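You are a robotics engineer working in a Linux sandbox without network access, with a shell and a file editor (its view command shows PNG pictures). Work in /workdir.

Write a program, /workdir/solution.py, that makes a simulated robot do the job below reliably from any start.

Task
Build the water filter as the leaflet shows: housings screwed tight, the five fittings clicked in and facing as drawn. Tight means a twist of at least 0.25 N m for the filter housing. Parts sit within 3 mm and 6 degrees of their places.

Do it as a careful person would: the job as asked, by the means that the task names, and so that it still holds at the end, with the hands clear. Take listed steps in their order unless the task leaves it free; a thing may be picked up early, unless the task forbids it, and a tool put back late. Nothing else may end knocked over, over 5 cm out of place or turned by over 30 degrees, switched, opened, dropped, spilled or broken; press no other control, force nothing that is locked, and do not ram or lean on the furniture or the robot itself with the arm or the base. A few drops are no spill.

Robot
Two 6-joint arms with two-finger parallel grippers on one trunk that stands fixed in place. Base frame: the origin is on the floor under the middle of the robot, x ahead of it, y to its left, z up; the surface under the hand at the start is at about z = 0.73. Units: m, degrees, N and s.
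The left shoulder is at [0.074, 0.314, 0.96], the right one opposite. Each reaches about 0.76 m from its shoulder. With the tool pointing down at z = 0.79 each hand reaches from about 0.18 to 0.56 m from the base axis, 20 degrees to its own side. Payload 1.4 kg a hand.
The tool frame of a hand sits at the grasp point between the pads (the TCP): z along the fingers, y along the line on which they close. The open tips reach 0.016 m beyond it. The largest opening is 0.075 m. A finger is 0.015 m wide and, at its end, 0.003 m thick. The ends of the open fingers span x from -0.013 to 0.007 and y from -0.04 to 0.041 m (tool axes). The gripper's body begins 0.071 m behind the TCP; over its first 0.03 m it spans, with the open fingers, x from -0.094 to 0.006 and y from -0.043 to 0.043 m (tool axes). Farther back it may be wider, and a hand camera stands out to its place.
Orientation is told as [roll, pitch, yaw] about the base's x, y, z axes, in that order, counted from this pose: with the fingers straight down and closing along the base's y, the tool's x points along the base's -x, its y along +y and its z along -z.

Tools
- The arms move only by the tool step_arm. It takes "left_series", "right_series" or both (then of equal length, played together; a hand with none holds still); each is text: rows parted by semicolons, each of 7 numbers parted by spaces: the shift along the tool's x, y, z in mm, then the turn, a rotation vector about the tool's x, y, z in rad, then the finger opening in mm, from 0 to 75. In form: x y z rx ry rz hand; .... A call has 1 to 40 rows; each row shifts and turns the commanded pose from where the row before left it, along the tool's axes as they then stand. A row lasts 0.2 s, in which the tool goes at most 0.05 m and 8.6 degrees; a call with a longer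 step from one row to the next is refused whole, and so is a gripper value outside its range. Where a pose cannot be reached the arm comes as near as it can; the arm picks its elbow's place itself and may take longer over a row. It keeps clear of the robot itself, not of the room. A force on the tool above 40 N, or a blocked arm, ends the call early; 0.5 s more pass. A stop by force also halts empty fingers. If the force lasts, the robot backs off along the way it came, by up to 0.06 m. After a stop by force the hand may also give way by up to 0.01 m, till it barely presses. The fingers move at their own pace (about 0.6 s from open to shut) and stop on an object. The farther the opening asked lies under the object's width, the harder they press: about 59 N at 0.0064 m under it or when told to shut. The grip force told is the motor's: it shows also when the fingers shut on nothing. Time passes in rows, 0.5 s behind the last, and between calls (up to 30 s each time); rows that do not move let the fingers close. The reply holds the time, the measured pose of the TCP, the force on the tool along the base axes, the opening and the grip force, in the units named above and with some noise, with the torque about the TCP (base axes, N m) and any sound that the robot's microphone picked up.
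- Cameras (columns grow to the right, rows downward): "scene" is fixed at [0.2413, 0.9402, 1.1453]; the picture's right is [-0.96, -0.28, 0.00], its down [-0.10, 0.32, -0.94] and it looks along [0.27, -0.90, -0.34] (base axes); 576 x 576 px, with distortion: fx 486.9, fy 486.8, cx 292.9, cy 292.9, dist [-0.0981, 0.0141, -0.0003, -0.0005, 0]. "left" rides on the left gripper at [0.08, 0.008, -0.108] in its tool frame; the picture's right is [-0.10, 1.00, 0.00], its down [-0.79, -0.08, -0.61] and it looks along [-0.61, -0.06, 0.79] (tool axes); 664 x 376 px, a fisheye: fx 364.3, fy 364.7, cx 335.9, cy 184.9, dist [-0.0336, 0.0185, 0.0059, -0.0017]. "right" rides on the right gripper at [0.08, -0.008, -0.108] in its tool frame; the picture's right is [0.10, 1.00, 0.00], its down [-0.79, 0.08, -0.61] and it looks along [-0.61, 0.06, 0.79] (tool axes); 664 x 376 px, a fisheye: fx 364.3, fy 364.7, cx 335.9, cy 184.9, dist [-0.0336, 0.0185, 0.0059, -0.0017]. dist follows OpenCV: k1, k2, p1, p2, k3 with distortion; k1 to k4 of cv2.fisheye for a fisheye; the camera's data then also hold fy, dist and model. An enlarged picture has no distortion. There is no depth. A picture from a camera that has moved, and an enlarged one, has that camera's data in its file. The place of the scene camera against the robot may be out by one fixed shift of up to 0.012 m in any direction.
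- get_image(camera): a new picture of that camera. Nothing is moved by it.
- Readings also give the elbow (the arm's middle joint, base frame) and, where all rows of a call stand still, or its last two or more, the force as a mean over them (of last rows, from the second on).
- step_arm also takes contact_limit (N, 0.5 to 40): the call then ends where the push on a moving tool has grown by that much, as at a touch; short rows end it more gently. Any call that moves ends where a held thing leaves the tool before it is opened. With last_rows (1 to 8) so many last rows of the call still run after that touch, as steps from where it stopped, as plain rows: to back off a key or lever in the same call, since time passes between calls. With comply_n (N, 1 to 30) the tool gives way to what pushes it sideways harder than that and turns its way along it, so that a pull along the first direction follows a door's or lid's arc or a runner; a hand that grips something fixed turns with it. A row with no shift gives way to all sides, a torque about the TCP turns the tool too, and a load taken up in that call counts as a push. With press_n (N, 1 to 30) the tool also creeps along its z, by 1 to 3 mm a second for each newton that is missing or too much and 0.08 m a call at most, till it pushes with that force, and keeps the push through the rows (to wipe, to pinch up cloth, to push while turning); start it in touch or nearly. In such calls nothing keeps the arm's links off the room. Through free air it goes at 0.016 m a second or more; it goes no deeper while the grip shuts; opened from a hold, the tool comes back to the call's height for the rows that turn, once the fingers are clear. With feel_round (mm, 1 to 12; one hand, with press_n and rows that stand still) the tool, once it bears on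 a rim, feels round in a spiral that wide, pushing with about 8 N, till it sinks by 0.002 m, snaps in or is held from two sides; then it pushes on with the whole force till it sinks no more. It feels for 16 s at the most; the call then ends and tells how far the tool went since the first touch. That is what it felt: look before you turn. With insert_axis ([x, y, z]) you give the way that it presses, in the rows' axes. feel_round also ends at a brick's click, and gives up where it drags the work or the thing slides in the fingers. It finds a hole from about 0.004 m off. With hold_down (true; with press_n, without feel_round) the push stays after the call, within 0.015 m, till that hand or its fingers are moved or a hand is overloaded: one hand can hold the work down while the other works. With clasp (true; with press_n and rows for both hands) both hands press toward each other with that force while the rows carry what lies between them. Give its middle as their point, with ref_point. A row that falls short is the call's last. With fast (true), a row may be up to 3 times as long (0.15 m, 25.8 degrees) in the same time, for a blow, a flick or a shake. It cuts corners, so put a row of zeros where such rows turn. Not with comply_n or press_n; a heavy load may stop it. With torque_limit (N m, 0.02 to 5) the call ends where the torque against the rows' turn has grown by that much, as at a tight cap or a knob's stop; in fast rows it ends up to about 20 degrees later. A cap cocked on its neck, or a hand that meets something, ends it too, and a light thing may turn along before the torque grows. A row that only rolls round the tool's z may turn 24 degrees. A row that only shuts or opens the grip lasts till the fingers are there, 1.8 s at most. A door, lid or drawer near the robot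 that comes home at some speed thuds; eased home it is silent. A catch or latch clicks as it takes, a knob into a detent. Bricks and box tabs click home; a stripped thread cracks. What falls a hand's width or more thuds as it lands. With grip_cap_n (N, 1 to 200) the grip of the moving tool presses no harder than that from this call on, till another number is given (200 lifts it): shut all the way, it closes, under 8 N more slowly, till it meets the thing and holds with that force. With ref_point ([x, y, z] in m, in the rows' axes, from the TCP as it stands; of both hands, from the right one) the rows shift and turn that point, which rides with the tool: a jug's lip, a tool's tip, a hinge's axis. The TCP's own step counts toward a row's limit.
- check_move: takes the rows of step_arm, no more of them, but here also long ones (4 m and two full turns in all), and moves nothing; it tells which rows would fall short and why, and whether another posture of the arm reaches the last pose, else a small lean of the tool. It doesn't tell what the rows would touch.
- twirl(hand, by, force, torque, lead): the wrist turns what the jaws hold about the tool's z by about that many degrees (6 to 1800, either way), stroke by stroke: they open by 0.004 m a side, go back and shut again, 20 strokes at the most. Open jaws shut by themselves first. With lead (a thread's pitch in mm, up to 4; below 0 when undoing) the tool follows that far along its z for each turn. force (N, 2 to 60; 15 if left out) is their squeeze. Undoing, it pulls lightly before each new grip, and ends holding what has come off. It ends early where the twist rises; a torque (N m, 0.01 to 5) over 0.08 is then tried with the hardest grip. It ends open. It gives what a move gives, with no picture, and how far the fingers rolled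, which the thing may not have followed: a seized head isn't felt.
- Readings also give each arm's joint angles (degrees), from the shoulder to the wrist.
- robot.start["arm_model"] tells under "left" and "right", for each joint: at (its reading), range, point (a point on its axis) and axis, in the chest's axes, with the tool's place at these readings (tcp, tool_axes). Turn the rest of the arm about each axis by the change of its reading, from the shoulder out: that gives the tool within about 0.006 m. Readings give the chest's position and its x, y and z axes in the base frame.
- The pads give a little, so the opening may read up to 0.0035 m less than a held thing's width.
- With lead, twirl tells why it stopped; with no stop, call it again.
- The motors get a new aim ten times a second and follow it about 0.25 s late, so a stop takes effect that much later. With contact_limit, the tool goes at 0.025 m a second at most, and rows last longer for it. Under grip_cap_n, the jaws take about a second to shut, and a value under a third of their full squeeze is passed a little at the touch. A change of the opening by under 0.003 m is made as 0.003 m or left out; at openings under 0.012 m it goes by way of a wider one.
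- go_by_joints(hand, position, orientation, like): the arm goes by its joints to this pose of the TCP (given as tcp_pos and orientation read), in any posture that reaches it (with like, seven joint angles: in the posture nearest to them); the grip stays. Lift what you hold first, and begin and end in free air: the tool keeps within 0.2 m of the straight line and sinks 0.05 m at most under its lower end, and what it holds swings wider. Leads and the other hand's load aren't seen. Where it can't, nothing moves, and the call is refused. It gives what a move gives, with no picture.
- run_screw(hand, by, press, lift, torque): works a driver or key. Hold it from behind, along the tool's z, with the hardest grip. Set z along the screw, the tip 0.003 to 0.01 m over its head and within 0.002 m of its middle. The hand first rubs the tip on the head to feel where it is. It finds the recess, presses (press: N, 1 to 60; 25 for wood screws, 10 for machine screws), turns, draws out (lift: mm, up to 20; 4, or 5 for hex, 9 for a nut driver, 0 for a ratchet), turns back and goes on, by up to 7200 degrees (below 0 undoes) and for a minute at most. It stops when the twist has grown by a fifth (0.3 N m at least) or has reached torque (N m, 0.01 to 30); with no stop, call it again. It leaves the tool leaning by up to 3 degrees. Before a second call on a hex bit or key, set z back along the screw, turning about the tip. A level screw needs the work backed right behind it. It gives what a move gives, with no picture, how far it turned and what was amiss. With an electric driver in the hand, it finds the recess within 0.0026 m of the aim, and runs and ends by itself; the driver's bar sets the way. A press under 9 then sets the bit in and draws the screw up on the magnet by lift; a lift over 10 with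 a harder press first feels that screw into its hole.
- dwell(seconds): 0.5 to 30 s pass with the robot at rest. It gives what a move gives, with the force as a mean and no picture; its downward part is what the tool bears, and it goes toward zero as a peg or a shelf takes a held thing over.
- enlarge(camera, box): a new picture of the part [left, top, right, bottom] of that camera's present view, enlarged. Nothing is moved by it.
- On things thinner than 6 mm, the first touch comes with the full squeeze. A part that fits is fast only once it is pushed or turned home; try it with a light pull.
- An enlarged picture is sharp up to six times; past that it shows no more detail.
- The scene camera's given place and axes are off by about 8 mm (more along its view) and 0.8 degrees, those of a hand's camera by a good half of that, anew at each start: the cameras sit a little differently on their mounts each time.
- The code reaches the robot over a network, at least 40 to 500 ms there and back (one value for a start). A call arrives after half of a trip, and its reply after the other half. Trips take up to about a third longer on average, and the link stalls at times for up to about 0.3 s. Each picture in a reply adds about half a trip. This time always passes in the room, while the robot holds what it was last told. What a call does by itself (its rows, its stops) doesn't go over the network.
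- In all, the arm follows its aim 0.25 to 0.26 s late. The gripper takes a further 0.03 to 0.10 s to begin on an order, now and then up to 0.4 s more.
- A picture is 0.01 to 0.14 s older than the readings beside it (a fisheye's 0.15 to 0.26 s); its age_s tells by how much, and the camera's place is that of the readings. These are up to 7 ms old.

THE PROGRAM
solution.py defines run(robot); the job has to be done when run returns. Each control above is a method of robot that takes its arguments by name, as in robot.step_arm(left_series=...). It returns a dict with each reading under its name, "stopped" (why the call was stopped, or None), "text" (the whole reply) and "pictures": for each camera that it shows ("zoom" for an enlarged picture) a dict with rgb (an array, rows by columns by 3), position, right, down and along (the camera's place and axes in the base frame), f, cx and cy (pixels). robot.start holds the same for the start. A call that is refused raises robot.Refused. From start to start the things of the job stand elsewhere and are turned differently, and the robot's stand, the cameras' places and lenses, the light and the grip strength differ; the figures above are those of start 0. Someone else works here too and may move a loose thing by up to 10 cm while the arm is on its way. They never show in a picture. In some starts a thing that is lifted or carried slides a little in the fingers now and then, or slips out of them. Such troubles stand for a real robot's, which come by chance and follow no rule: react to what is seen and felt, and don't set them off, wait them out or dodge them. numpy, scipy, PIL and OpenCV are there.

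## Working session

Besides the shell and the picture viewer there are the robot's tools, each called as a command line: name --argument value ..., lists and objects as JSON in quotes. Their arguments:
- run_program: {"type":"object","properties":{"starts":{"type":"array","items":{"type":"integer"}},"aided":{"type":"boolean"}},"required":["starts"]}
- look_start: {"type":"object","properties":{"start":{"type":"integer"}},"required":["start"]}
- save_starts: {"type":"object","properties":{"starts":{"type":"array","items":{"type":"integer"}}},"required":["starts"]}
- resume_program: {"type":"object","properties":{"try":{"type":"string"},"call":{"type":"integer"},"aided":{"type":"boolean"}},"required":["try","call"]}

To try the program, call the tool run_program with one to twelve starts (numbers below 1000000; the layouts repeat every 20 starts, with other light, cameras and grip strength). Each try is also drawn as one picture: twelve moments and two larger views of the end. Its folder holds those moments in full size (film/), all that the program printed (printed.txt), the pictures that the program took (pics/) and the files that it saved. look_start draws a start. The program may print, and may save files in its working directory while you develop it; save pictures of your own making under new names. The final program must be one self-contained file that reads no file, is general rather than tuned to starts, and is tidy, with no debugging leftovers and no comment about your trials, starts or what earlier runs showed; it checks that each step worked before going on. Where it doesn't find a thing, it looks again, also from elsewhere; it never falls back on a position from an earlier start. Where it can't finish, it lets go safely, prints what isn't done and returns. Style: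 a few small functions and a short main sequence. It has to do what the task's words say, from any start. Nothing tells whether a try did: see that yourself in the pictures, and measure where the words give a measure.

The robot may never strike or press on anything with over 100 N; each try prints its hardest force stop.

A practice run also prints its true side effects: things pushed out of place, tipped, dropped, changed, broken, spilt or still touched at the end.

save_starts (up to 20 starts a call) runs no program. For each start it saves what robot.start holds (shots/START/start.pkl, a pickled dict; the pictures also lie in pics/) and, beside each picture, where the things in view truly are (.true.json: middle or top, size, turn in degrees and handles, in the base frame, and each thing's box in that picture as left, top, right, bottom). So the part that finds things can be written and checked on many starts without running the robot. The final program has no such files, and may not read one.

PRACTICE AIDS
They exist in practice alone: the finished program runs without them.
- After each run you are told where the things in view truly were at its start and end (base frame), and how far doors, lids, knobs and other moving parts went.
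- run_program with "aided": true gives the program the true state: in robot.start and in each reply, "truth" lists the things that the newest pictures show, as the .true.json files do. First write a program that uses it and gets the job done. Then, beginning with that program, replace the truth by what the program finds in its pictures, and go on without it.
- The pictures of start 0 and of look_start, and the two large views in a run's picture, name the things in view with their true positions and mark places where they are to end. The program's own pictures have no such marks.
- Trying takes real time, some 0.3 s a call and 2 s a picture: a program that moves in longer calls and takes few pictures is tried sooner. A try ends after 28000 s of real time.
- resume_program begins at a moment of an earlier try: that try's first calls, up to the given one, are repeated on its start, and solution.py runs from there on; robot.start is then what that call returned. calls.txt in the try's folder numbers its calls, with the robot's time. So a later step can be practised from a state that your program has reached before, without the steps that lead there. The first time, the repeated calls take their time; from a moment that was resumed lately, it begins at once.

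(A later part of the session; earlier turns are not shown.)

```bash
cd /workdir; ls; wc -l src/*.py dev/*.py | tail -60; cat dev/mk.sh; cat src/s1.py
```

```text
dev
pics
runs
shots
solution.py
src
src_old1
start0
   326 src/s1.py
   274 src/s2.py
   126 src/s3.py
   182 src/s4.py
   104 src/s5.py
   177 src/s6.py
   236 src/s7.py
    22 dev/base.py
    28 dev/cal1.py
    34 dev/cal2.py
    28 dev/common.py
     7 dev/crop.py
    22 dev/dbg.py
    28 dev/e1.py
    23 dev/e10.py
    11 dev/e11.py
    22 dev/e12.py
    21 dev/e13.py
    21 dev/e14.py
    10 dev/e15.py
    33 dev/e16.py
    18 dev/e17.py
    36 dev/e18.py
    48 dev/e19.py
    29 dev/e2.py
    13 dev/e20.py
    45 dev/e3.py
    23 dev/e4.py
    17 dev/e5.py
    27 dev/e6.py
    31 dev/e7.py
    21 dev/e8.py
    39 dev/e9.py
    38 dev/fake.py
    27 dev/fing.py
    29 dev/geo.py
    33 dev/hooks.py
    15 dev/mont.py
     9 dev/off.py
    16 dev/ov.py
    21 dev/pfit.py
    15 dev/plot.py
    51 dev/steps.py
     4 dev/sub.py
    23 dev/sv.py
    22 dev/sv2.py
    22 dev/sv3.py
    33 dev/tapfit.py
    49 dev/trace.py
   313 dev/vis.py
  2802 total
#!/bin/bash
cd /workdir; cat src/s[1-9].py dev/hooks.py dev/common.py dev/trace.py "$@" > solution.py; OMP_NUM_THREADS=1 python3 -c "import solution"
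"""Build the water filter of the leaflet. Lengths are in mm, angles in degrees, forces in N.

The arms' readings are some millimetres and degrees out, so each hand finds its true place by laying a model of
the filter's base onto its camera's pictures. Parts are found, and measured in the grip, in the same way.
"""
import itertools
from contextlib import suppress
from dataclasses import dataclass, replace
from functools import lru_cache

import cv2
import numpy as np
from scipy.linalg import block_diag
from scipy.spatial import ConvexHull
from scipy.spatial.transform import Rotation


class Trouble(Exception):
    """A step did not work."""


# ---------------------------------------------------------------- poses


def frame(position=(0, 0, 0), turn=(0, 0, 0)):
    """A 4x4 pose from a position and a rotation vector."""
    pose = np.eye(4)
    pose[:3, :3] = cv2.Rodrigues(np.radians(np.asarray(turn, float)))[0]
    pose[:3, 3] = position
    return pose


def carry(pose, points):
    return np.asarray(points, float) @ pose[:3, :3].T + pose[:3, 3]


def inverse(pose):
    return np.linalg.inv(pose)


def nudged(pose, step):
    """The pose shifted by step[:3] and turned about its own origin by step[3:], in outer axes."""
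    moved = frame(turn=step[3:]) @ pose
    moved[:3, 3] = pose[:3, 3] + step[:3]
    return moved


def raised(pose, height):
    return frame((0, 0, height)) @ pose


def between(start, end):
    """The step for which nudged(start, step) is end."""
    turn = Rotation.from_matrix(end[:3, :3] @ start[:3, :3].T).as_rotvec(degrees=True)
    return np.r_[end[:3, 3] - start[:3, 3], turn]


def slopes_of(poses_of, x, step=0.01):
    """How each of the poses that poses_of(x) gives moves with each entry of x."""
    moved = np.array([poses_of(x + step * unit) for unit in np.eye(len(x))])
    change = (moved - poses_of(x)) / step
    spin = np.degrees(change[..., :3, :3] @ moved[..., :3, :3].swapaxes(-1, -2))
    return np.concatenate([change[..., :3, 3], spin[..., (2, 0, 1), (1, 2, 0)]], axis=-1).transpose(1, 2, 0)


def along(poses, pace):
    """Poses on straight lines through these, at most pace mm and a fifth as many degrees apart."""
    for start, goal in zip(poses, poses[1:]):
        step = between(start, goal)
        count = int(np.ceil(max(np.linalg.norm(step[:3]), 5 * np.linalg.norm(step[3:])) / pace))
        for k in range(1, count + 1):
            yield nudged(start, step * k / count)


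# ---------------------------------------------------------------- shapes


class Shape:
    """The edges that a thing shows, and the convex solids with which it hides and meets others."""

    def __init__(self):
        self.edges = np.zeros((0, 6))
        self.skin = np.zeros((0, 3))
        self.flanks, self.solids = [], []

    def line(self, a, b, spacing=4):
        a, b = np.array(a, float), np.array(b, float)
        length = np.linalg.norm(b - a)
        count = max(1, int(length / spacing))
        points = a + np.outer((np.arange(count) + 0.5) / count, b - a)
        self.edges = np.vstack([self.edges, np.hstack([points, np.tile((b - a) / length, (count, 1))])])
        return self

    def loop(self, corners, spacing=4):
        for a, b in zip(corners, np.roll(corners, 1, axis=0)):
            self.line(a, b, spacing)
        return self

    def circle(self, radius, z, at=np.eye(4)):
        angle = np.linspace(0, 2 * np.pi, int(np.clip(2 * radius, 16, 48)), endpoint=False)
        c, s, zero = np.cos(angle), np.sin(angle), 0 * angle
        points = carry(at, np.c_[radius * c, radius * s, zero + z])
        self.edges = np.vstack([self.edges, np.hstack([points, np.c_[-s, c, zero] @ at[:3, :3].T])])
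        return self

    def lump(self, corners):
        """A solid round these corners, without edges to look for."""
        planes = np.unique(ConvexHull(corners).equations.round(6), axis=0) * (1, 1, 1, -1)
        self.solids.append((planes, None))
        spans = [np.linspace(low, high, 2 + int((high - low) / 9)) for low, high in zip(corners.min(0), corners.max(0))]
        points = np.stack(np.meshgrid(*spans), axis=-1).reshape(-1, 3)
        depth = (planes[:, 3] - points @ planes[:, :3].T).min(1)
        self.skin = np.vstack([self.skin, corners, points[np.abs(depth) < 3]])
        return self

    def box(self, low, high, spacing=4):
        (x0, y0, z0), (x1, y1, z1) = low, high
        plan = [(x0, y0), (x1, y0), (x1, y1), (x0, y1)]
        for z in (z0, z1):
            self.loop([(x, y, z) for x, y in plan], spacing)
        for x, y in plan:
            self.line((x, y, z0), (x, y, z1), spacing)
        return self.lump(corners_of(low, high))

    def turned(self, profile, bore=0, at=np.eye(4), rims=True):
        """A solid of revolution from its (radius, z) outline, bottom to top."""
        for radius, z in profile * rims:
            self.circle(radius, z, at)
        for (r0, z0), (r1, z1) in zip(profile, profile[1:]):
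            if z1 > z0:
                self.flanks.append((r0, z0, r1, z1, at))
                hollow = cone_planes(bore + 1, z0 - 9, bore + 1, z1 + 9, at) if bore else None
                self.solids.append((cone_planes(r0, z0, r1, z1, at), hollow))
                for radius, z in np.linspace((r0, z0), (r1, z1), 2 + int((z1 - z0) / 8)):
                    self.skin = np.vstack([self.skin, Shape().circle(radius, z, at).edges[::2, :3]])
        if bore:
            self.circle(bore, profile[0][1], at).circle(bore, profile[-1][1], at)
        return self

    def outline(self, eye):
        """Edge points with their directions, the flanks' included, as seen from eye."""
        found = [self.edges]
        for r0, z0, r1, z1, at in self.flanks:
            x, y, z = carry(inverse(at), eye)
            cosine = (r0 + (r1 - r0) * (z - z0) / (z1 - z0)) / max(np.hypot(x, y), 1e-6)
            if abs(cosine) < 1 and z1 - z0 > 3:
                for angle in np.arctan2(y, x) + np.arccos(cosine) * np.array([1, -1]):
                    out = np.array([np.cos(angle), np.sin(angle), 0])
                    ends = carry(at, [out * r0 + (0, 0, z0), out * r1 + (0, 0, z1)])
                    found.append(Shape().line(*ends, spacing=3).edges)
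        return np.vstack(found)

    def hides(self, points, eye, margin=-0.4):
        """Which points lie behind this shape, grown by margin."""
        hidden = np.zeros(len(points), bool)
        for planes, hollow in self.solids:
            enter, leave = crossing(planes, points, eye, margin)
            enter, leave = np.maximum(enter, 0), np.minimum(leave, 1)
            struck = enter < leave
            if hollow is not None:
                start, end = crossing(hollow, points, eye, -margin - 1)
                struck &= (start > enter) | (end < leave)
            hidden |= struck
        return hidden

    def distances(self, points):
        """Roughly how far each point lies outside this shape."""
        return np.min([(points @ planes[:, :3].T - planes[:, 3]).max(1) for planes, _ in self.solids], axis=0)


def corners_of(low, high):
    return np.array(list(itertools.product(*zip(low, high))), float)


def cone_planes(r0, z0, r1, z1, at):
    angle = np.linspace(0, 2 * np.pi, 24, endpoint=False)
    slope = (r1 - r0) / (z1 - z0)
    sides = np.c_[np.cos(angle), np.sin(angle), np.full(24, -slope), np.full(24, r0 - slope * z0)]
    planes = np.vstack([sides / np.hypot(1, slope), [0, 0, 1, z1], [0, 0, -1, -z0]])
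    normals = planes[:, :3] @ at[:3, :3].T
    return np.c_[normals, planes[:, 3] + normals @ at[:3, 3]]


def crossing(planes, points, eye, margin):
    """Where the rays from the points to the eye enter and leave a convex solid (0 to 1)."""
    room = planes[:, 3] + margin - points @ planes[:, :3].T
    rate = (eye - points) @ planes[:, :3].T
    share = room / np.where(np.abs(rate) < 1e-9, 1e-9, rate)
    return np.where(rate < 0, share, -np.inf).max(1), np.where(rate >= 0, share, np.inf).min(1)


# ---------------------------------------------------------------- pictures

GAMMA = 1.8


class Picture:
    def __init__(self, data, pose):
        self.data, self.pose, self.blockers = data, pose, []
        self.rgb = cv2.GaussianBlur(np.asarray(data["rgb"], np.float32), (0, 0), 0.7)
        self.edge_maps = lru_cache(lambda blur: edge_maps(self.rgb, blur))

    def project(self, points):
        """Pixels of points that are given in the camera's own frame."""
        data = self.data
        side = np.maximum(np.hypot(points[..., 0], points[..., 1]), 1e-9)
        if data.get("model") == "fisheye":
            angle = np.arctan2(side, points[..., 2])
            out = angle * np.polyval(np.r_[data["dist"][::-1], 1], np.minimum(angle, 1.3) ** 2)
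        else:
            out = side / np.maximum(points[..., 2], 1e-3)
        focus = data["f"], data.get("fy", data["f"])
        return points[..., :2] * (out / side)[..., None] * focus + (data["cx"], data["cy"])

    def within(self, pixels, border=3):
        return np.all((pixels > border) & (pixels < np.array(self.rgb.shape[1::-1]) - 1 - border), axis=-1)

    def sample(self, pixels):
        flat = pixels.reshape(len(pixels), -1, 2).astype(np.float32)
        values = cv2.remap(self.rgb, flat[..., 0], flat[..., 1], cv2.INTER_LINEAR, borderMode=cv2.BORDER_REPLICATE)
        return values.reshape(pixels.shape[:-1] + (3,))

    def colours(self, points):
        """The picture's colours at these places, and whether it shows them."""
        pixels = self.project(carry(inverse(self.pose), points))
        shown = self.within(pixels)
        for other, place, margin in self.blockers:
            shown &= ~other.hides(carry(inverse(place), points), carry(inverse(place), self.pose[:3, 3]), margin)
        return self.sample(pixels), shown

    def visible(self, shape, pose, blockers=()):
        """The edges that the shape shows at this pose, in its own frame; blockers are (shape, pose, margin)."""
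        eye = self.pose[:3, 3]
        edges = shape.outline(carry(inverse(pose), eye))
        edges = edges[self.within(self.project(carry(inverse(self.pose) @ pose, edges[:, :3])))]
        for other, place, margin in [(shape, pose, -0.4), *blockers]:
            into = inverse(place)
            edges = edges[~other.hides(carry(into @ pose, edges[:, :3]), carry(into, eye), margin)]
        return edges


def pixels_and_normals(picture, edges, pose):
    pixels = picture.project(carry(pose, edges[:, :3]))
    along = picture.project(carry(pose, edges[:, :3] + 0.1 * edges[:, 3:])) - pixels
    along /= np.maximum(np.linalg.norm(along, axis=1, keepdims=True), 1e-9)
    return pixels, along[:, ::-1] * (-1, 1)


def nearest_edges(picture, pixels, normals, reach):
    """For each pixel, how far along its normal the picture has an edge, and how clear that is (0 to 1)."""
    offsets = np.arange(-reach - 1.5, reach + 1.6, 0.5)
    line = pixels[:, None] + offsets[:, None] * normals[:, None]
    aside = 1.2 * normals[:, None, ::-1] * (1, -1)
    light = sum(picture.sample(line + k * aside) for k in (-1, 0, 1)) / 3
    light = 255 * (light / 255) ** GAMMA
    steep = np.linalg.norm((light[:, 2:] - light[:, :-2]) / (light.mean(1, keepdims=True) + 25), axis=2)
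    before, middle, after = steep[:, :-2], steep[:, 1:-1], steep[:, 2:]
    clear = middle ** 2 / (middle ** 2 + 0.05 ** 2)
    merit = (middle >= before) * (middle >= after) * clear * middle ** 0.3 * np.exp(-(offsets[2:-2] / reach) ** 2)
    pick = np.arange(len(pixels)), merit.argmax(1)
    fine = (after[pick] - before[pick]) / np.maximum(2 * middle[pick] - before[pick] - after[pick], 1e-6)
    return offsets[2:-2][pick[1]] + 0.25 * np.clip(fine, -1, 1), clear[pick] * (merit[pick] > 0)


def fit(sights, poses_of, doubt, start=None, reaches=(8, 6, 4, 3, 2, 2, 2)):
    """Lay edges onto pictures. Each sight is (picture, edges); poses_of(x) gives their poses in the cameras'
    frames for the unknowns x, which are expected round zero with the covariance doubt.
    Returns x, its covariance and, for each sight, how much of its edges was met and of how much."""
    belief = np.linalg.inv(doubt)
    x = np.zeros(len(doubt)) if start is None else start
    couplings = slopes_of(poses_of, x)
    for reach in reaches:
        normal, right, met = belief.copy(), -belief @ x, []
        for (picture, edges), pose, coupling in zip(sights, poses_of(x), couplings):
            if not len(edges):
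                met.append((0, 0))
                continue
            pixels, normals = pixels_and_normals(picture, edges, pose)
            moved = [picture.project(carry(nudged(pose, step), edges[:, :3])) for step in 0.01 * np.eye(6)]
            slopes = ((moved - pixels) * normals).sum(2).T / 0.01 @ coupling
            miss, clear = nearest_edges(picture, pixels, normals, reach)
            weight = clear * picture.within(pixels) / (1 + (2.5 * miss / reach) ** 2)
            normal += slopes.T @ (slopes * weight[:, None])
            right += slopes.T @ (weight * miss)
            worth = 1 - 0.7 * np.abs(edges[:, 5])
            met.append((worth @ ((clear > 0.3) & (np.abs(miss) < 1.2)), worth.sum()))
        x = x + np.linalg.solve(normal, right)
    return x, np.linalg.inv(normal), np.array(met)


def share_of(met):
    """The share of edges that were met; a few alone do not count for much."""
    return met[:, 0].sum() / max(20, met[:, 1].sum())


def edge_maps(rgb, blur):
    """Edge strength for each of eight normal directions."""
    dx, dy = (cv2.Sobel(np.log(rgb + 25), cv2.CV_32F, i, 1 - i) / 8 for i in (1, 0))
    total = (dx ** 2 + dy ** 2).sum(2)
    maps = []
    for angle in np.arange(8) * np.pi / 8:
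        power = ((dx * np.cos(angle) + dy * np.sin(angle)) ** 2).sum(2)
        strength = ((power / (total + 1e-9)) ** 4 * total / (total + 0.05 ** 2)).astype(np.float32)
        maps.append(cv2.GaussianBlur(strength, (0, 0), blur) - cv2.GaussianBlur(strength, (0, 0), 4 * blur))
    return np.array(maps)


def edge_scores(picture, edges, poses, blur=2):
    """How well the edges lie on the picture's for each of many poses in the camera's frame."""
    maps, scores = picture.edge_maps(blur), []
    for batch in np.array_split(poses, 1 + len(poses) * len(edges) // 200000):
        points = edges[:, :3] @ batch[:, :3, :3].transpose(0, 2, 1) + batch[:, None, :3, 3]
        pixels = picture.project(points)
        along = picture.project(points + edges[:, 3:] @ batch[:, :3, :3].transpose(0, 2, 1)) - pixels
        way = np.round(np.arctan2(along[..., 0], -along[..., 1]) * 8 / np.pi).astype(int) % 8
        inside = picture.within(pixels)
        column, row = np.moveaxis(np.round(pixels * inside[..., None]).astype(int), -1, 0)
        scores.append((maps[way, row, column] * inside).mean(1))
    return np.concatenate(scores)


def grid(*ranges):
    """All combinations of steps, each range given as (extent to either side, spacing)."""
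    return np.array(list(itertools.product(*(np.arange(-(e // s), e // s + 1) * s for e, s in ranges))), float)
```

```bash
cd /workdir; cat src/s2.py src/s3.py
```

```text
# ---------------------------------------------------------------- the robot's build

CHEST = frame((0, 0, 960))
DOWNWARD = frame(turn=(0, 180, 0))
LINKS = [((20, 0, 0), (0, 1, 0)), ((0, 0, 264), (0, 1, 0)), ((-60, 0, 245), (0, 1, 0))]
JOINT_LOW, JOINT_HIGH = np.array([-148, -88, 30, -88, 2, -118]), np.array([173, 118, 175, 88, 178, 118])
CAMERA_MOUNT = {"left": frame((80, 7.8, -107), (-28.42, -31.37, 91.75)),
                "right": frame((79.9, -7.8, -107.7), (-30.57, -27.72, 81.1))}
FINGER_BACK = [(5.9, 3.14, 12.4), (6.0, 5.06, 1.4), (6.0, 7.37, -11.6), (6.8, 13.94, -29.6), (6.8, 21.5, -47.6)]
FINGER_FRONT = [(-12.7, 0.77, 10.4), (-22.1, 0.77, -1.6), (-29.6, 0.77, -13.6), (-37.1, 0.77, -25.6)]
OPEN = 75


def hand_pose(position, lean=0, heading=0, roll=0):
    """A tool pose with the fingers leaning from straight down toward the heading."""
    return frame(position, (0, 0, heading)) @ frame(turn=(roll, 0, 0)) @ frame(turn=(0, -lean, 0)) @ DOWNWARD


@lru_cache
def gripper(width):
    """The hand's shape in its tool frame, with the edges of the fingers that its own camera sees."""
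    shape = Shape().lump(corners_of((-94, -43, -200), (6, 43, -62)))
    for side in (1, -1):
        def placed(points):
            return (np.array(points) + (0, width / 2, 0)) * (1, side, 1)
        for curve in (FINGER_BACK, FINGER_FRONT)[:1 + (width > 30)]:
            for a, b in zip(placed(curve), placed(curve)[1:]):
                shape.line(a, b, 2.5)
        shape.line(*placed([(3.8, 0.5, 18.2), (3.8, 2, 18.2)]), 0.5)
        knuckle = [(6, 0, -12), (-29, 0, -12), (6, 7.5, -12), (-29, 5, -12)]
        shape.lump(placed(knuckle + [(6, 0, 16), (-9, 0, 16), (6, 3, 16), (-9, 3, 16)]))
        shape.lump(placed(knuckle + [(6, 0, -66), (-66, 0, -66), (6, 28, -66), (-66, 20, -66)]))
    return shape


CAMERA_CORNERS = corners_of((68, -24, -134), (102, 24, -100))
CAMERA_BODY = Shape().lump(np.vstack([CAMERA_CORNERS, corners_of((0, -15, -190), (6, 15, -130))]))
HAND_SKIN = np.vstack([gripper(OPEN).skin, CAMERA_BODY.skin])


def chain(joints, side):
    """The TCP's pose in the chest's frame at six joint angles, with each joint's axis and a point on it."""
    links = [((60, 300 * side, 0), (0, 0, -side)), *LINKS, ((0, 0, 73.5), (-side, 0, 0)), ((0, 0, 0), (0, 0, -side))]
    pose, axes, points = np.eye(4), [], []
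    for (offset, axis), angle in zip(links, joints - np.array([0, 0, 0, 0, 90, 0])):
        pose = pose @ frame(offset, np.multiply(axis, angle))
        axes.append(pose[:3, :3] @ axis)
        points.append(pose[:3, 3])
    return pose @ frame((44.1, 0, 166.8)), np.array(axes), np.array(points)


def solve_joints(pose, side):
    """The joint angles, elbow up, for a TCP pose in the chest's frame; beyond its reach the arm is stretched out."""
    wrist = carry(pose, (-44.1, 0, -166.8)) - (60, 300 * side, 0)
    swing = np.degrees(np.arctan2(wrist[1], wrist[0]))
    into = frame(turn=(0, 0, -swing))
    pitch, bend, spin = Rotation.from_matrix((into @ pose)[:3, :3]).as_euler("YXZ", degrees=True)
    out, _, up = carry(into, wrist) - (20, 0, 0) - carry(frame(turn=(0, pitch, 0)), (0, 0, 73.5))
    upper, fore = 264, np.hypot(60, 245)
    span = np.clip(np.hypot(out, up), upper - fore + 0.01, upper + fore - 0.01)
    shoulder = np.degrees(np.arctan2(out, up) - np.arccos((upper ** 2 + span ** 2 - fore ** 2) / (2 * upper * span)))
    elbow = np.degrees(np.arccos((span ** 2 - upper ** 2 - fore ** 2) / (2 * upper * fore)) + np.arctan2(60, 245))
    flex = (pitch - shoulder - elbow + 180) % 360 - 180
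    return np.array([-side * swing, shoulder, elbow, flex, 90 - side * bend, -side * spin])


def weight_levers(joints, side):
    """How hard the hand's weight pulls each joint round, as a share of its pull on a lever of 300 mm."""
    pose, axes, points = chain(joints, side)
    return (np.cross(carry(pose, (-44, 0, -110)) - points, (0, 0, -1)) * axes).sum(1) / 300


# ---------------------------------------------------------------- one arm

# What is unknown of an arm: where it stands against the filter's base (6), its joints' zeros (6), their sag (6)
# and a local rest (6). Until the base is found, it is thought of as in the middle of the robot's reach.
ERROR_MEAN = np.r_[-520, 0, -775, 0, -0.7, 0, np.zeros(6), 0, 0.1, 0.7, 1.3, 0.2, 0, np.zeros(6)]
ERROR_SPREAD = np.r_[25, 40, 8, 0.4, 0.4, 4, 0.6, 0.6, 0.7, 3.5, 2, 2, 0.01, 0.4, 0.5, 0.6, 0.3, 0.01, np.full(6, 0.13)]
BACKLASH, GIVE = np.array([0.17, 0, 0, 0.03, 0.04, 0.04]), np.array([0.06, 0.06, 0.06, 0, 0, 0])
FRICTION = np.array([0.42, 0.98, 0.55, 0.55, 0.38, 0.4])
RUN_UP = np.array([0.9, 1, 1, 1, 1.2, 1])
SMALLEST_TURN = np.array([0.04, 0.04, 0.05, 0.07, 0.08, 0.1])
STIFFNESS = np.radians([80, 80, 80, 10, 10, 10])


def leeway(joints):
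    """How far the joint nearest to one of its limits is from it."""
    return min(*(joints - JOINT_LOW), *(JOINT_HIGH - joints))


def halted(reply):
    """Why a call ended early or fell short, if it did."""
    return reply.get("stopped") or next((note for key, note in reply.items() if "out of reach" in key), None)


class Stopped(Trouble):
    """A move ended early."""


class Arm:
    """Moves a hand to true poses: it keeps an estimate of the readings' errors and of the joints' friction."""

    def __init__(self, robot, name):
        self.robot, self.name, self.side = robot, name, 1 if name == "left" else -1
        self.mount, self.lens = CAMERA_MOUNT[name], robot.start["pictures"][name]
        self.errors, self.doubt = ERROR_MEAN.copy(), np.diag(ERROR_SPREAD ** 2)
        self.bias, self.friction = np.zeros(6), FRICTION
        self.joints = self.aim = np.delete(robot.start[f"{name}_joint angles"], 2)
        self.command, self.opening = chain(self.aim, self.side)[0], OPEN
        self.adrift, self.placed = True, False
        self.read(robot.start)

    def read(self, reply):
        told = frame(np.multiply(reply[f"{self.name}_tcp_pos"], 1000))
        told[:3, :3] = Rotation.from_euler("xyz", reply[f"{self.name}_orientation"], degrees=True).as_matrix()
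        motors = solve_joints(inverse(CHEST) @ told @ DOWNWARD, self.side)
        if halted(reply):
            self.aim, self.command, self.adrift = motors, chain(motors, self.side)[0], True
        self.lead = self.aim - self.bias - motors
        self.joints = motors - GIVE * self.lead - BACKLASH * np.tanh(self.lead / 0.2)
        self.width, self.reply = 1000 * reply[f"{self.name}_width"], reply

    def forget(self, angle):
        """The local part of the errors fades as the joints turn."""
        keep = np.r_[np.ones(18), np.full(6, np.exp(-0.15 - angle / 25))]
        self.errors = self.errors * keep
        self.doubt = self.doubt * np.outer(keep, keep) + np.diag((1 - keep ** 2) * ERROR_SPREAD ** 2)

    def pose_with(self, errors):
        stand, zeros, sag, rest = errors.reshape(4, 6)
        true = self.joints + zeros + rest + sag * weight_levers(self.joints, self.side)
        return nudged(CHEST, stand) @ chain(true, self.side)[0]

    @property
    def pose(self):
        return self.pose_with(self.errors)

    def own(self, pose):
        """A pose that is given in the robot's own frame."""
        return nudged(CHEST, self.errors[:6]) @ inverse(CHEST) @ pose

    def joints_for(self, goal):
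        stand, zeros, sag, rest = self.errors.reshape(4, 6)
        joints = plain = solve_joints(inverse(nudged(CHEST, stand)) @ goal, self.side) - zeros - rest
        for _ in range(2):
            joints = plain - sag * weight_levers(joints, self.side)
        return joints

    def path(self, poses, pace):
        return [self.joints_for(pose) for pose in along(poses, pace)]

    def drive(self, aims, rest=2, **options):
        """Send the motors through these joint aims, a row for each, and then let them rest."""
        rows = []
        for aim in aims:
            for pose in along([self.command, chain(aim, self.side)[0]], 40):
                row = between(np.eye(4), inverse(self.command) @ pose)
                shift, turn = row[:3].round(1), np.radians(row[3:]).round(4)
                rows.append(" ".join(f"{value:.4f}" for value in (*shift, *turn, self.opening)))
                self.command = self.command @ frame(shift, np.degrees(turn))
            self.aim = aim
        rows += [f"0 0 0 0 0 0 {self.opening:.1f}"] * rest
        for first in range(0, len(rows), 40):
            reply = self.robot.step_arm(**{f"{self.name}_series": ";".join(rows[first:first + 40])}, **options)
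            if halted(reply):
                break
        self.read(reply)
        if halted(reply):
            raise Stopped(f"the {self.name} arm was held up ({halted(reply)})")

    def follow(self, path, free=True):
        """Go through these joint angles, leading each joint by its friction. In free air the lead is learned,
        and the motors are eased at the end so that nothing creeps."""
        last, ways, aims = self.joints, np.zeros(6), []
        self.forget(np.abs(path[-1] - last).max())
        for joints in path:
            moves = np.abs(joints - last) > SMALLEST_TURN
            ways = np.where(moves, np.sign(joints - last), ways)
            aims = aims or [last + self.bias + 0.9 * ways * self.friction]
            last = np.where(moves, joints, last)
            aims.append(last + self.bias + ways * self.friction)
        self.drive(aims + [aims[-1]] * 2 + [last + self.bias] * free, rest=0)
        if free:
            surprise = np.clip(last - self.joints, -0.8, 0.8) * np.abs(ways)
            self.bias = self.bias + 0.25 * surprise
            self.friction = np.clip(self.friction + 0.06 * ways * surprise, 0.5 * FRICTION, 2 * FRICTION)

    def move(self, *goals, pace=25, free=True):
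        self.follow(self.path([self.pose, *goals], pace) or [self.joints], free)

    def lower(self, goal, height=12):
        """Come down onto a pose in free air. Joints stick and jump over small angles, so each is given a run-up."""
        top = raised(goal, height)
        down = [self.joints_for(top), *self.path([top, goal], max(3.1, height / 10))]
        travel = down[-1] - down[0]
        ways = np.where(np.abs(travel) > 0.3, np.sign(travel), 1)
        extra = ways * np.maximum(RUN_UP - ways * travel, 0)
        path = self.path([self.pose, top], 12)[:-1]
        path += [joints - extra * left for joints, left in zip(down, np.linspace(1, 0, len(down)))]
        self.follow(path)

    def settle(self, goal, allowed, height=12):
        """Come down onto a pose again and again, till the hand stops within the allowed distances of it."""
        for attempt in range(10):
            self.lower(goal, 10 if attempt else height)
            if np.linalg.norm(between(goal, self.pose)[:3] / allowed) < 1 + attempt / 8:
                break

    def strain(self, point, force, torque=(0, 0, 0)):
        """How far the motors' aims must lead for the hand to put this force (N) and torque (N m) on a point."""
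        pose, axes, points = chain(self.joints, self.side)
        into = pose @ inverse(self.pose)
        force, torque = into[:3, :3] @ force, into[:3, :3] @ torque
        return ((np.cross(carry(into, point) - points, force) / 1000 + torque) * axes).sum(1) / STIFFNESS

    def rub(self, pose, point, offsets, force):
        """Slide a point that the hand holds through these offsets from a pose, bearing down on it lightly."""
        last, aims = self.joints_for(frame(offsets[0]) @ pose), []
        for offset, step in zip(offsets[1:], np.diff(offsets, axis=0)):
            joints = self.joints_for(frame(offset) @ pose)
            drag = 0.4 * step / np.linalg.norm(step) - (0, 0, 1)
            lead = 0.8 * self.friction * np.clip((joints - last) / SMALLEST_TURN, -1, 1)
            aims.append(joints + self.bias + lead + self.strain(point, force * drag))
            last = joints
        self.drive(aims, rest=0)

    def push(self, pose, point, force):
        """From a pose in touch, put a force on a point and take it off again. Returns what was heard."""
        start = self.joints_for(pose) + self.bias
        full = start + self.strain(point, force)
        with suppress(Stopped):
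            self.drive([*np.linspace(start, full, 6)[1:], full, *np.linspace(full, start, 5)[1:]], rest=0)
        heard = self.reply.get("heard", "")
        self.ease()
        return heard

    def ease(self):
        """Take the strain off the motors where the hand stands."""
        for _ in range(3):
            before = self.joints
            self.drive(np.linspace(self.aim, self.joints + self.bias, 4)[1:], rest=1)
            if np.abs(self.joints - before).max() < 0.3:
                break

    def reset_aim(self):
        """Set the motors' aim afresh, a little higher up in free air: after a stop it is not known exactly."""
        self.aim, self.adrift = self.joints_for(raised(self.pose, 5)), False
        self.command = chain(self.aim, self.side)[0]
        told = CHEST @ self.command @ DOWNWARD
        angles = Rotation.from_matrix(told[:3, :3]).as_euler("xyz", degrees=True)
        self.read(self.robot.go_by_joints(hand=self.name, position=(told[:3, 3] / 1000).tolist(),
                                          orientation=angles.tolist(), like=np.insert(self.aim, 2, 0).tolist()))
        self.drive([])

    def grip(self, opening, force=200):
        self.opening = opening
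        self.drive([], rest=7, grip_cap_n=force)

    def picture(self):
        return Picture(self.robot.get_image(camera=self.name)["pictures"][self.name], self.pose @ self.mount)

    def find_mount(self):
        """Measure how the camera sits on the hand, from the fingers in its picture."""
        picture, hand = self.picture(), gripper(round(self.width, 1))
        edges, steps = picture.visible(hand, self.pose), grid(*[(12, 1.5)] * 3, *[(0, 1)] * 3)

        def seen(step):
            return [inverse(nudged(CAMERA_MOUNT[self.name], step))]
        best = steps[edge_scores(picture, edges, np.array([seen(step)[0] for step in steps]), 3).argmax()]
        step, _, met = fit([(picture, edges)], seen, np.diag([3.3] * 3 + [0.27] * 3) ** 2, best)
        self.mount = inverse(seen(step)[0])
        return share_of(met)


# ---------------------------------------------------------------- the parts

COLLARS = [frame((34.5, y, 0)) for y in (85, 0, -85)]
PORTS = [frame((-45.5, y, 0)) for y in (122, 60, 0, -60, -122)]
BOARD = -30
HEADINGS = range(-90, 91, 10)

# Colours: the logarithms of red and of blue over green, how far off they may be, and the range of brightness.
ANY, BLACK, GREY = (0, 0, 9, 0, 256), (0, -0.05, 0.3, 0, 90), (0, -0.03, 0.2, 100, 256)
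BLUE, GREEN, RED = (-0.45, 0.42, 0.38, 0, 256), (-0.7, -0.45, 0.38, 0, 256), (0.9, -0.1, 0.48, 0, 256)
YELLOW, ORANGE, CREAM = (0.1, -0.9, 0.38, 0, 256), (0.48, -0.96, 0.4, 0, 256), (0.08, -0.25, 0.3, 100, 256)


def base_shape():
    shape = Shape().box((-77.5, -145, -26.5), (77.5, 145, 0), 5)
    for at in PORTS:
        shape.circle(6.2, 0, at)
    for at in COLLARS:
        shape.turned([(22.85, 0), (22.85, 13.5)], 19.3, at).turned([(5.4, 0), (5.4, 22.5), (3.9, 24)], at=at)
        shape.loop(carry(at, [(-49.8, -27.2, 0), (-37.6, -27.2, 0), (-37.6, 27.2, 0), (-49.8, 27.2, 0)]))
    return shape


def brace_shape():
    shape = Shape().box((-14, -105, 0), (14, 105, 12))
    for y in (-85, 0, 85):
        shape.circle(6.8, 12, frame((0, y, 0)))
    return shape


def fitting(*profile):
    """A fitting's round body on its stem."""
    return Shape().turned([(5.6, -14), (5.6, 0)]).turned(profile)


def tap_shape():
    shape = fitting((9.6, 0), (9.6, 23.2))
    bend = [(0, 23.2), (0, 106), (2, 120), (10, 130), (20.5, 135.5), (31, 137), (44, 136.5), (57, 132), (63.3, 120), (64.5, 93)]
    pipe = np.array([(0, -out, up) for out, up in bend])
    for start, way in zip(pipe, np.diff(pipe, axis=0)):
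        at = frame(start, (np.degrees(np.arctan2(-way[1], way[2])), 0, 0))
        shape.turned([(5, 0), (5, np.linalg.norm(way))], at=at, rims=False)
    return shape


def elbow_shape():
    nozzle = [(7.2, 10), (7.2, 24.1), (7.8, 24.1), (7.8, 28.9)]
    return fitting((9.8, 0), (9.8, 30)).turned(nozzle, at=frame((0, 0, 21.6), (-90, 0, 0)))


@dataclass(eq=False)
class Kind:
    """Heights are those of a part's own origin, counted from the base's top."""
    shape: Shape
    paint: tuple = ANY  # its colour
    spot: tuple = (0, 0, 15)  # a point that shows this colour
    turns: tuple = (0,)  # the ways it may face
    stands: float = -14  # where it waits
    mouth: float = 14  # where it meets its socket
    seat: float = 0  # where it ends
    grips: tuple = ()  # where the TCP may go, seen along the hand's heading
    leans: tuple = ()
    headings: range = HEADINGS
    width: float = 0
    squeeze: float = 40


BASE = Kind(base_shape(), turns=range(-30, 31, 5), stands=0)
RING = Kind(Shape().turned([(28.9, 0.7), (28.9, 4.6)], 23.4), stands=-22, mouth=13.5,
            grips=[(-5, 26, 17.5)], leans=(28, 32, 36), headings=range(-10, 11, 10), width=5, squeeze=20)
CARTRIDGE = Kind(Shape().turned([(17.1, 0), (17.1, 6.3), (17.1, 84.7), (17.1, 91.2), (5.2, 91.2), (5.2, 101)]),
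                 spot=(0, 0, 50), stands=BOARD, mouth=24, grips=[(-4, 0, 64)], leans=(28, 34, 40), width=34, squeeze=25)
CAP = Kind(Shape().turned([(20, 0), (20, 10.7), (17, 15.2)]), GREEN, (0, 0, 10), stands=BOARD, mouth=102, seat=91.5,
           grips=[(-6, 0, 17.5)], leans=(28, 34, 40), width=40, squeeze=20)
HOUSING = Kind(Shape().turned([(27.35, 0), (27.35, 114), (20, 118.4), (5.7, 118.4), (5.7, 132)]), BLUE, (0, 0, 70),
               stands=BOARD, mouth=14.5, seat=5, grips=[(-3, 0, z) for z in (60, 78, 94)], leans=(47, 55, 62, 69),
               width=54.5)
BRACE = Kind(brace_shape(), GREY, (0, 42, 12), range(-90, 90, 10), stands=BOARD, mouth=137, seat=123.4,
             grips=[(0, 42, 17)], leans=(35, 40, 45), headings=range(-90, 91, 180), width=28, squeeze=60)
GAUGE = Kind(fitting((18.5, 9.1), (18.5, 24.7)).circle(16.9, 24.7), GREY, (6, 6, 25),
             grips=[(-4, 0, 24)], leans=(35, 40, 45, 50), width=37)
DRAIN = Kind(fitting((10.92, 0.6), (10.92, 17.3), (9.6, 18.3)), RED,
             grips=[(-8, 0, 19)], leans=(30, 35, 40, 45), width=21.6)
VALVE = Kind(fitting((10.5, 0), (10.5, 8.5)).box((-5.1, -18.5, 9.2), (5.1, 18.5, 23.8), 2.5), YELLOW, (0, 0, 20),
             range(-90, 90, 30), grips=[(-5, 0, 24)], leans=(30, 35, 40, 45), headings=range(1), width=37)
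TAP = Kind(tap_shape(), GREY, turns=range(-180, 180, 15),
           grips=[(-10, 0, 46)], leans=(45, 50, 55), headings=range(-30, 1, 10), width=10.2, squeeze=50)
ELBOW = Kind(elbow_shape(), GREY, (0, 0, 24), range(-180, 180, 30),
             grips=[(-4, 9.5, 24)], leans=(25, 30, 45, 50), headings=range(1), width=38.7)

# How far a part may lie from where it is thought to be: shifts and turns, in the hand's axes if it is held.
STANDING = (5, 5, 0.5, 0.2, 0.2, 3)
HELD = (2.5, 0.7, 2.5, 1, 2.5, 1)
SEATED = (0.4, 0.4, 1.5, 0.8, 0.8, 2)
FIXED = (0.001,) * 6


class Part:
    """A thing of the job. Its place is told against the base, or against the hand that holds it."""

    def __init__(self, name, kind, socket=None, place=None):
        self.name, self.kind, self.shape, self.socket = name, kind, kind.shape, socket
        self.hand, self.place, self.spread, self.share, self.home = None, place, STANDING, 0, None

    @property
    def goal(self):
        return raised(self.socket, self.kind.seat)

    @property
    def pose(self):
        return self.hand.pose @ self.place if self.hand else self.place

    def pass_to(self, hand, spread):
        pose = self.pose
        self.hand, self.place, self.spread = hand, inverse(hand.pose) @ pose if hand else pose, spread

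    def edges_in(self, picture, blockers, pose=None):
        """The edges that it shows; a stem is hidden unless it is held."""
        edges = picture.visible(self.shape, self.pose if pose is None else pose, blockers)
        return edges if self.hand or self.kind is BASE else edges[edges[:, 2] > -0.1]

    def moved(self, step):
        """Its place after a small step; a held part turns about the pads."""
        return frame(step[:3], step[3:]) @ self.place if self.hand else nudged(self.place, step)
```

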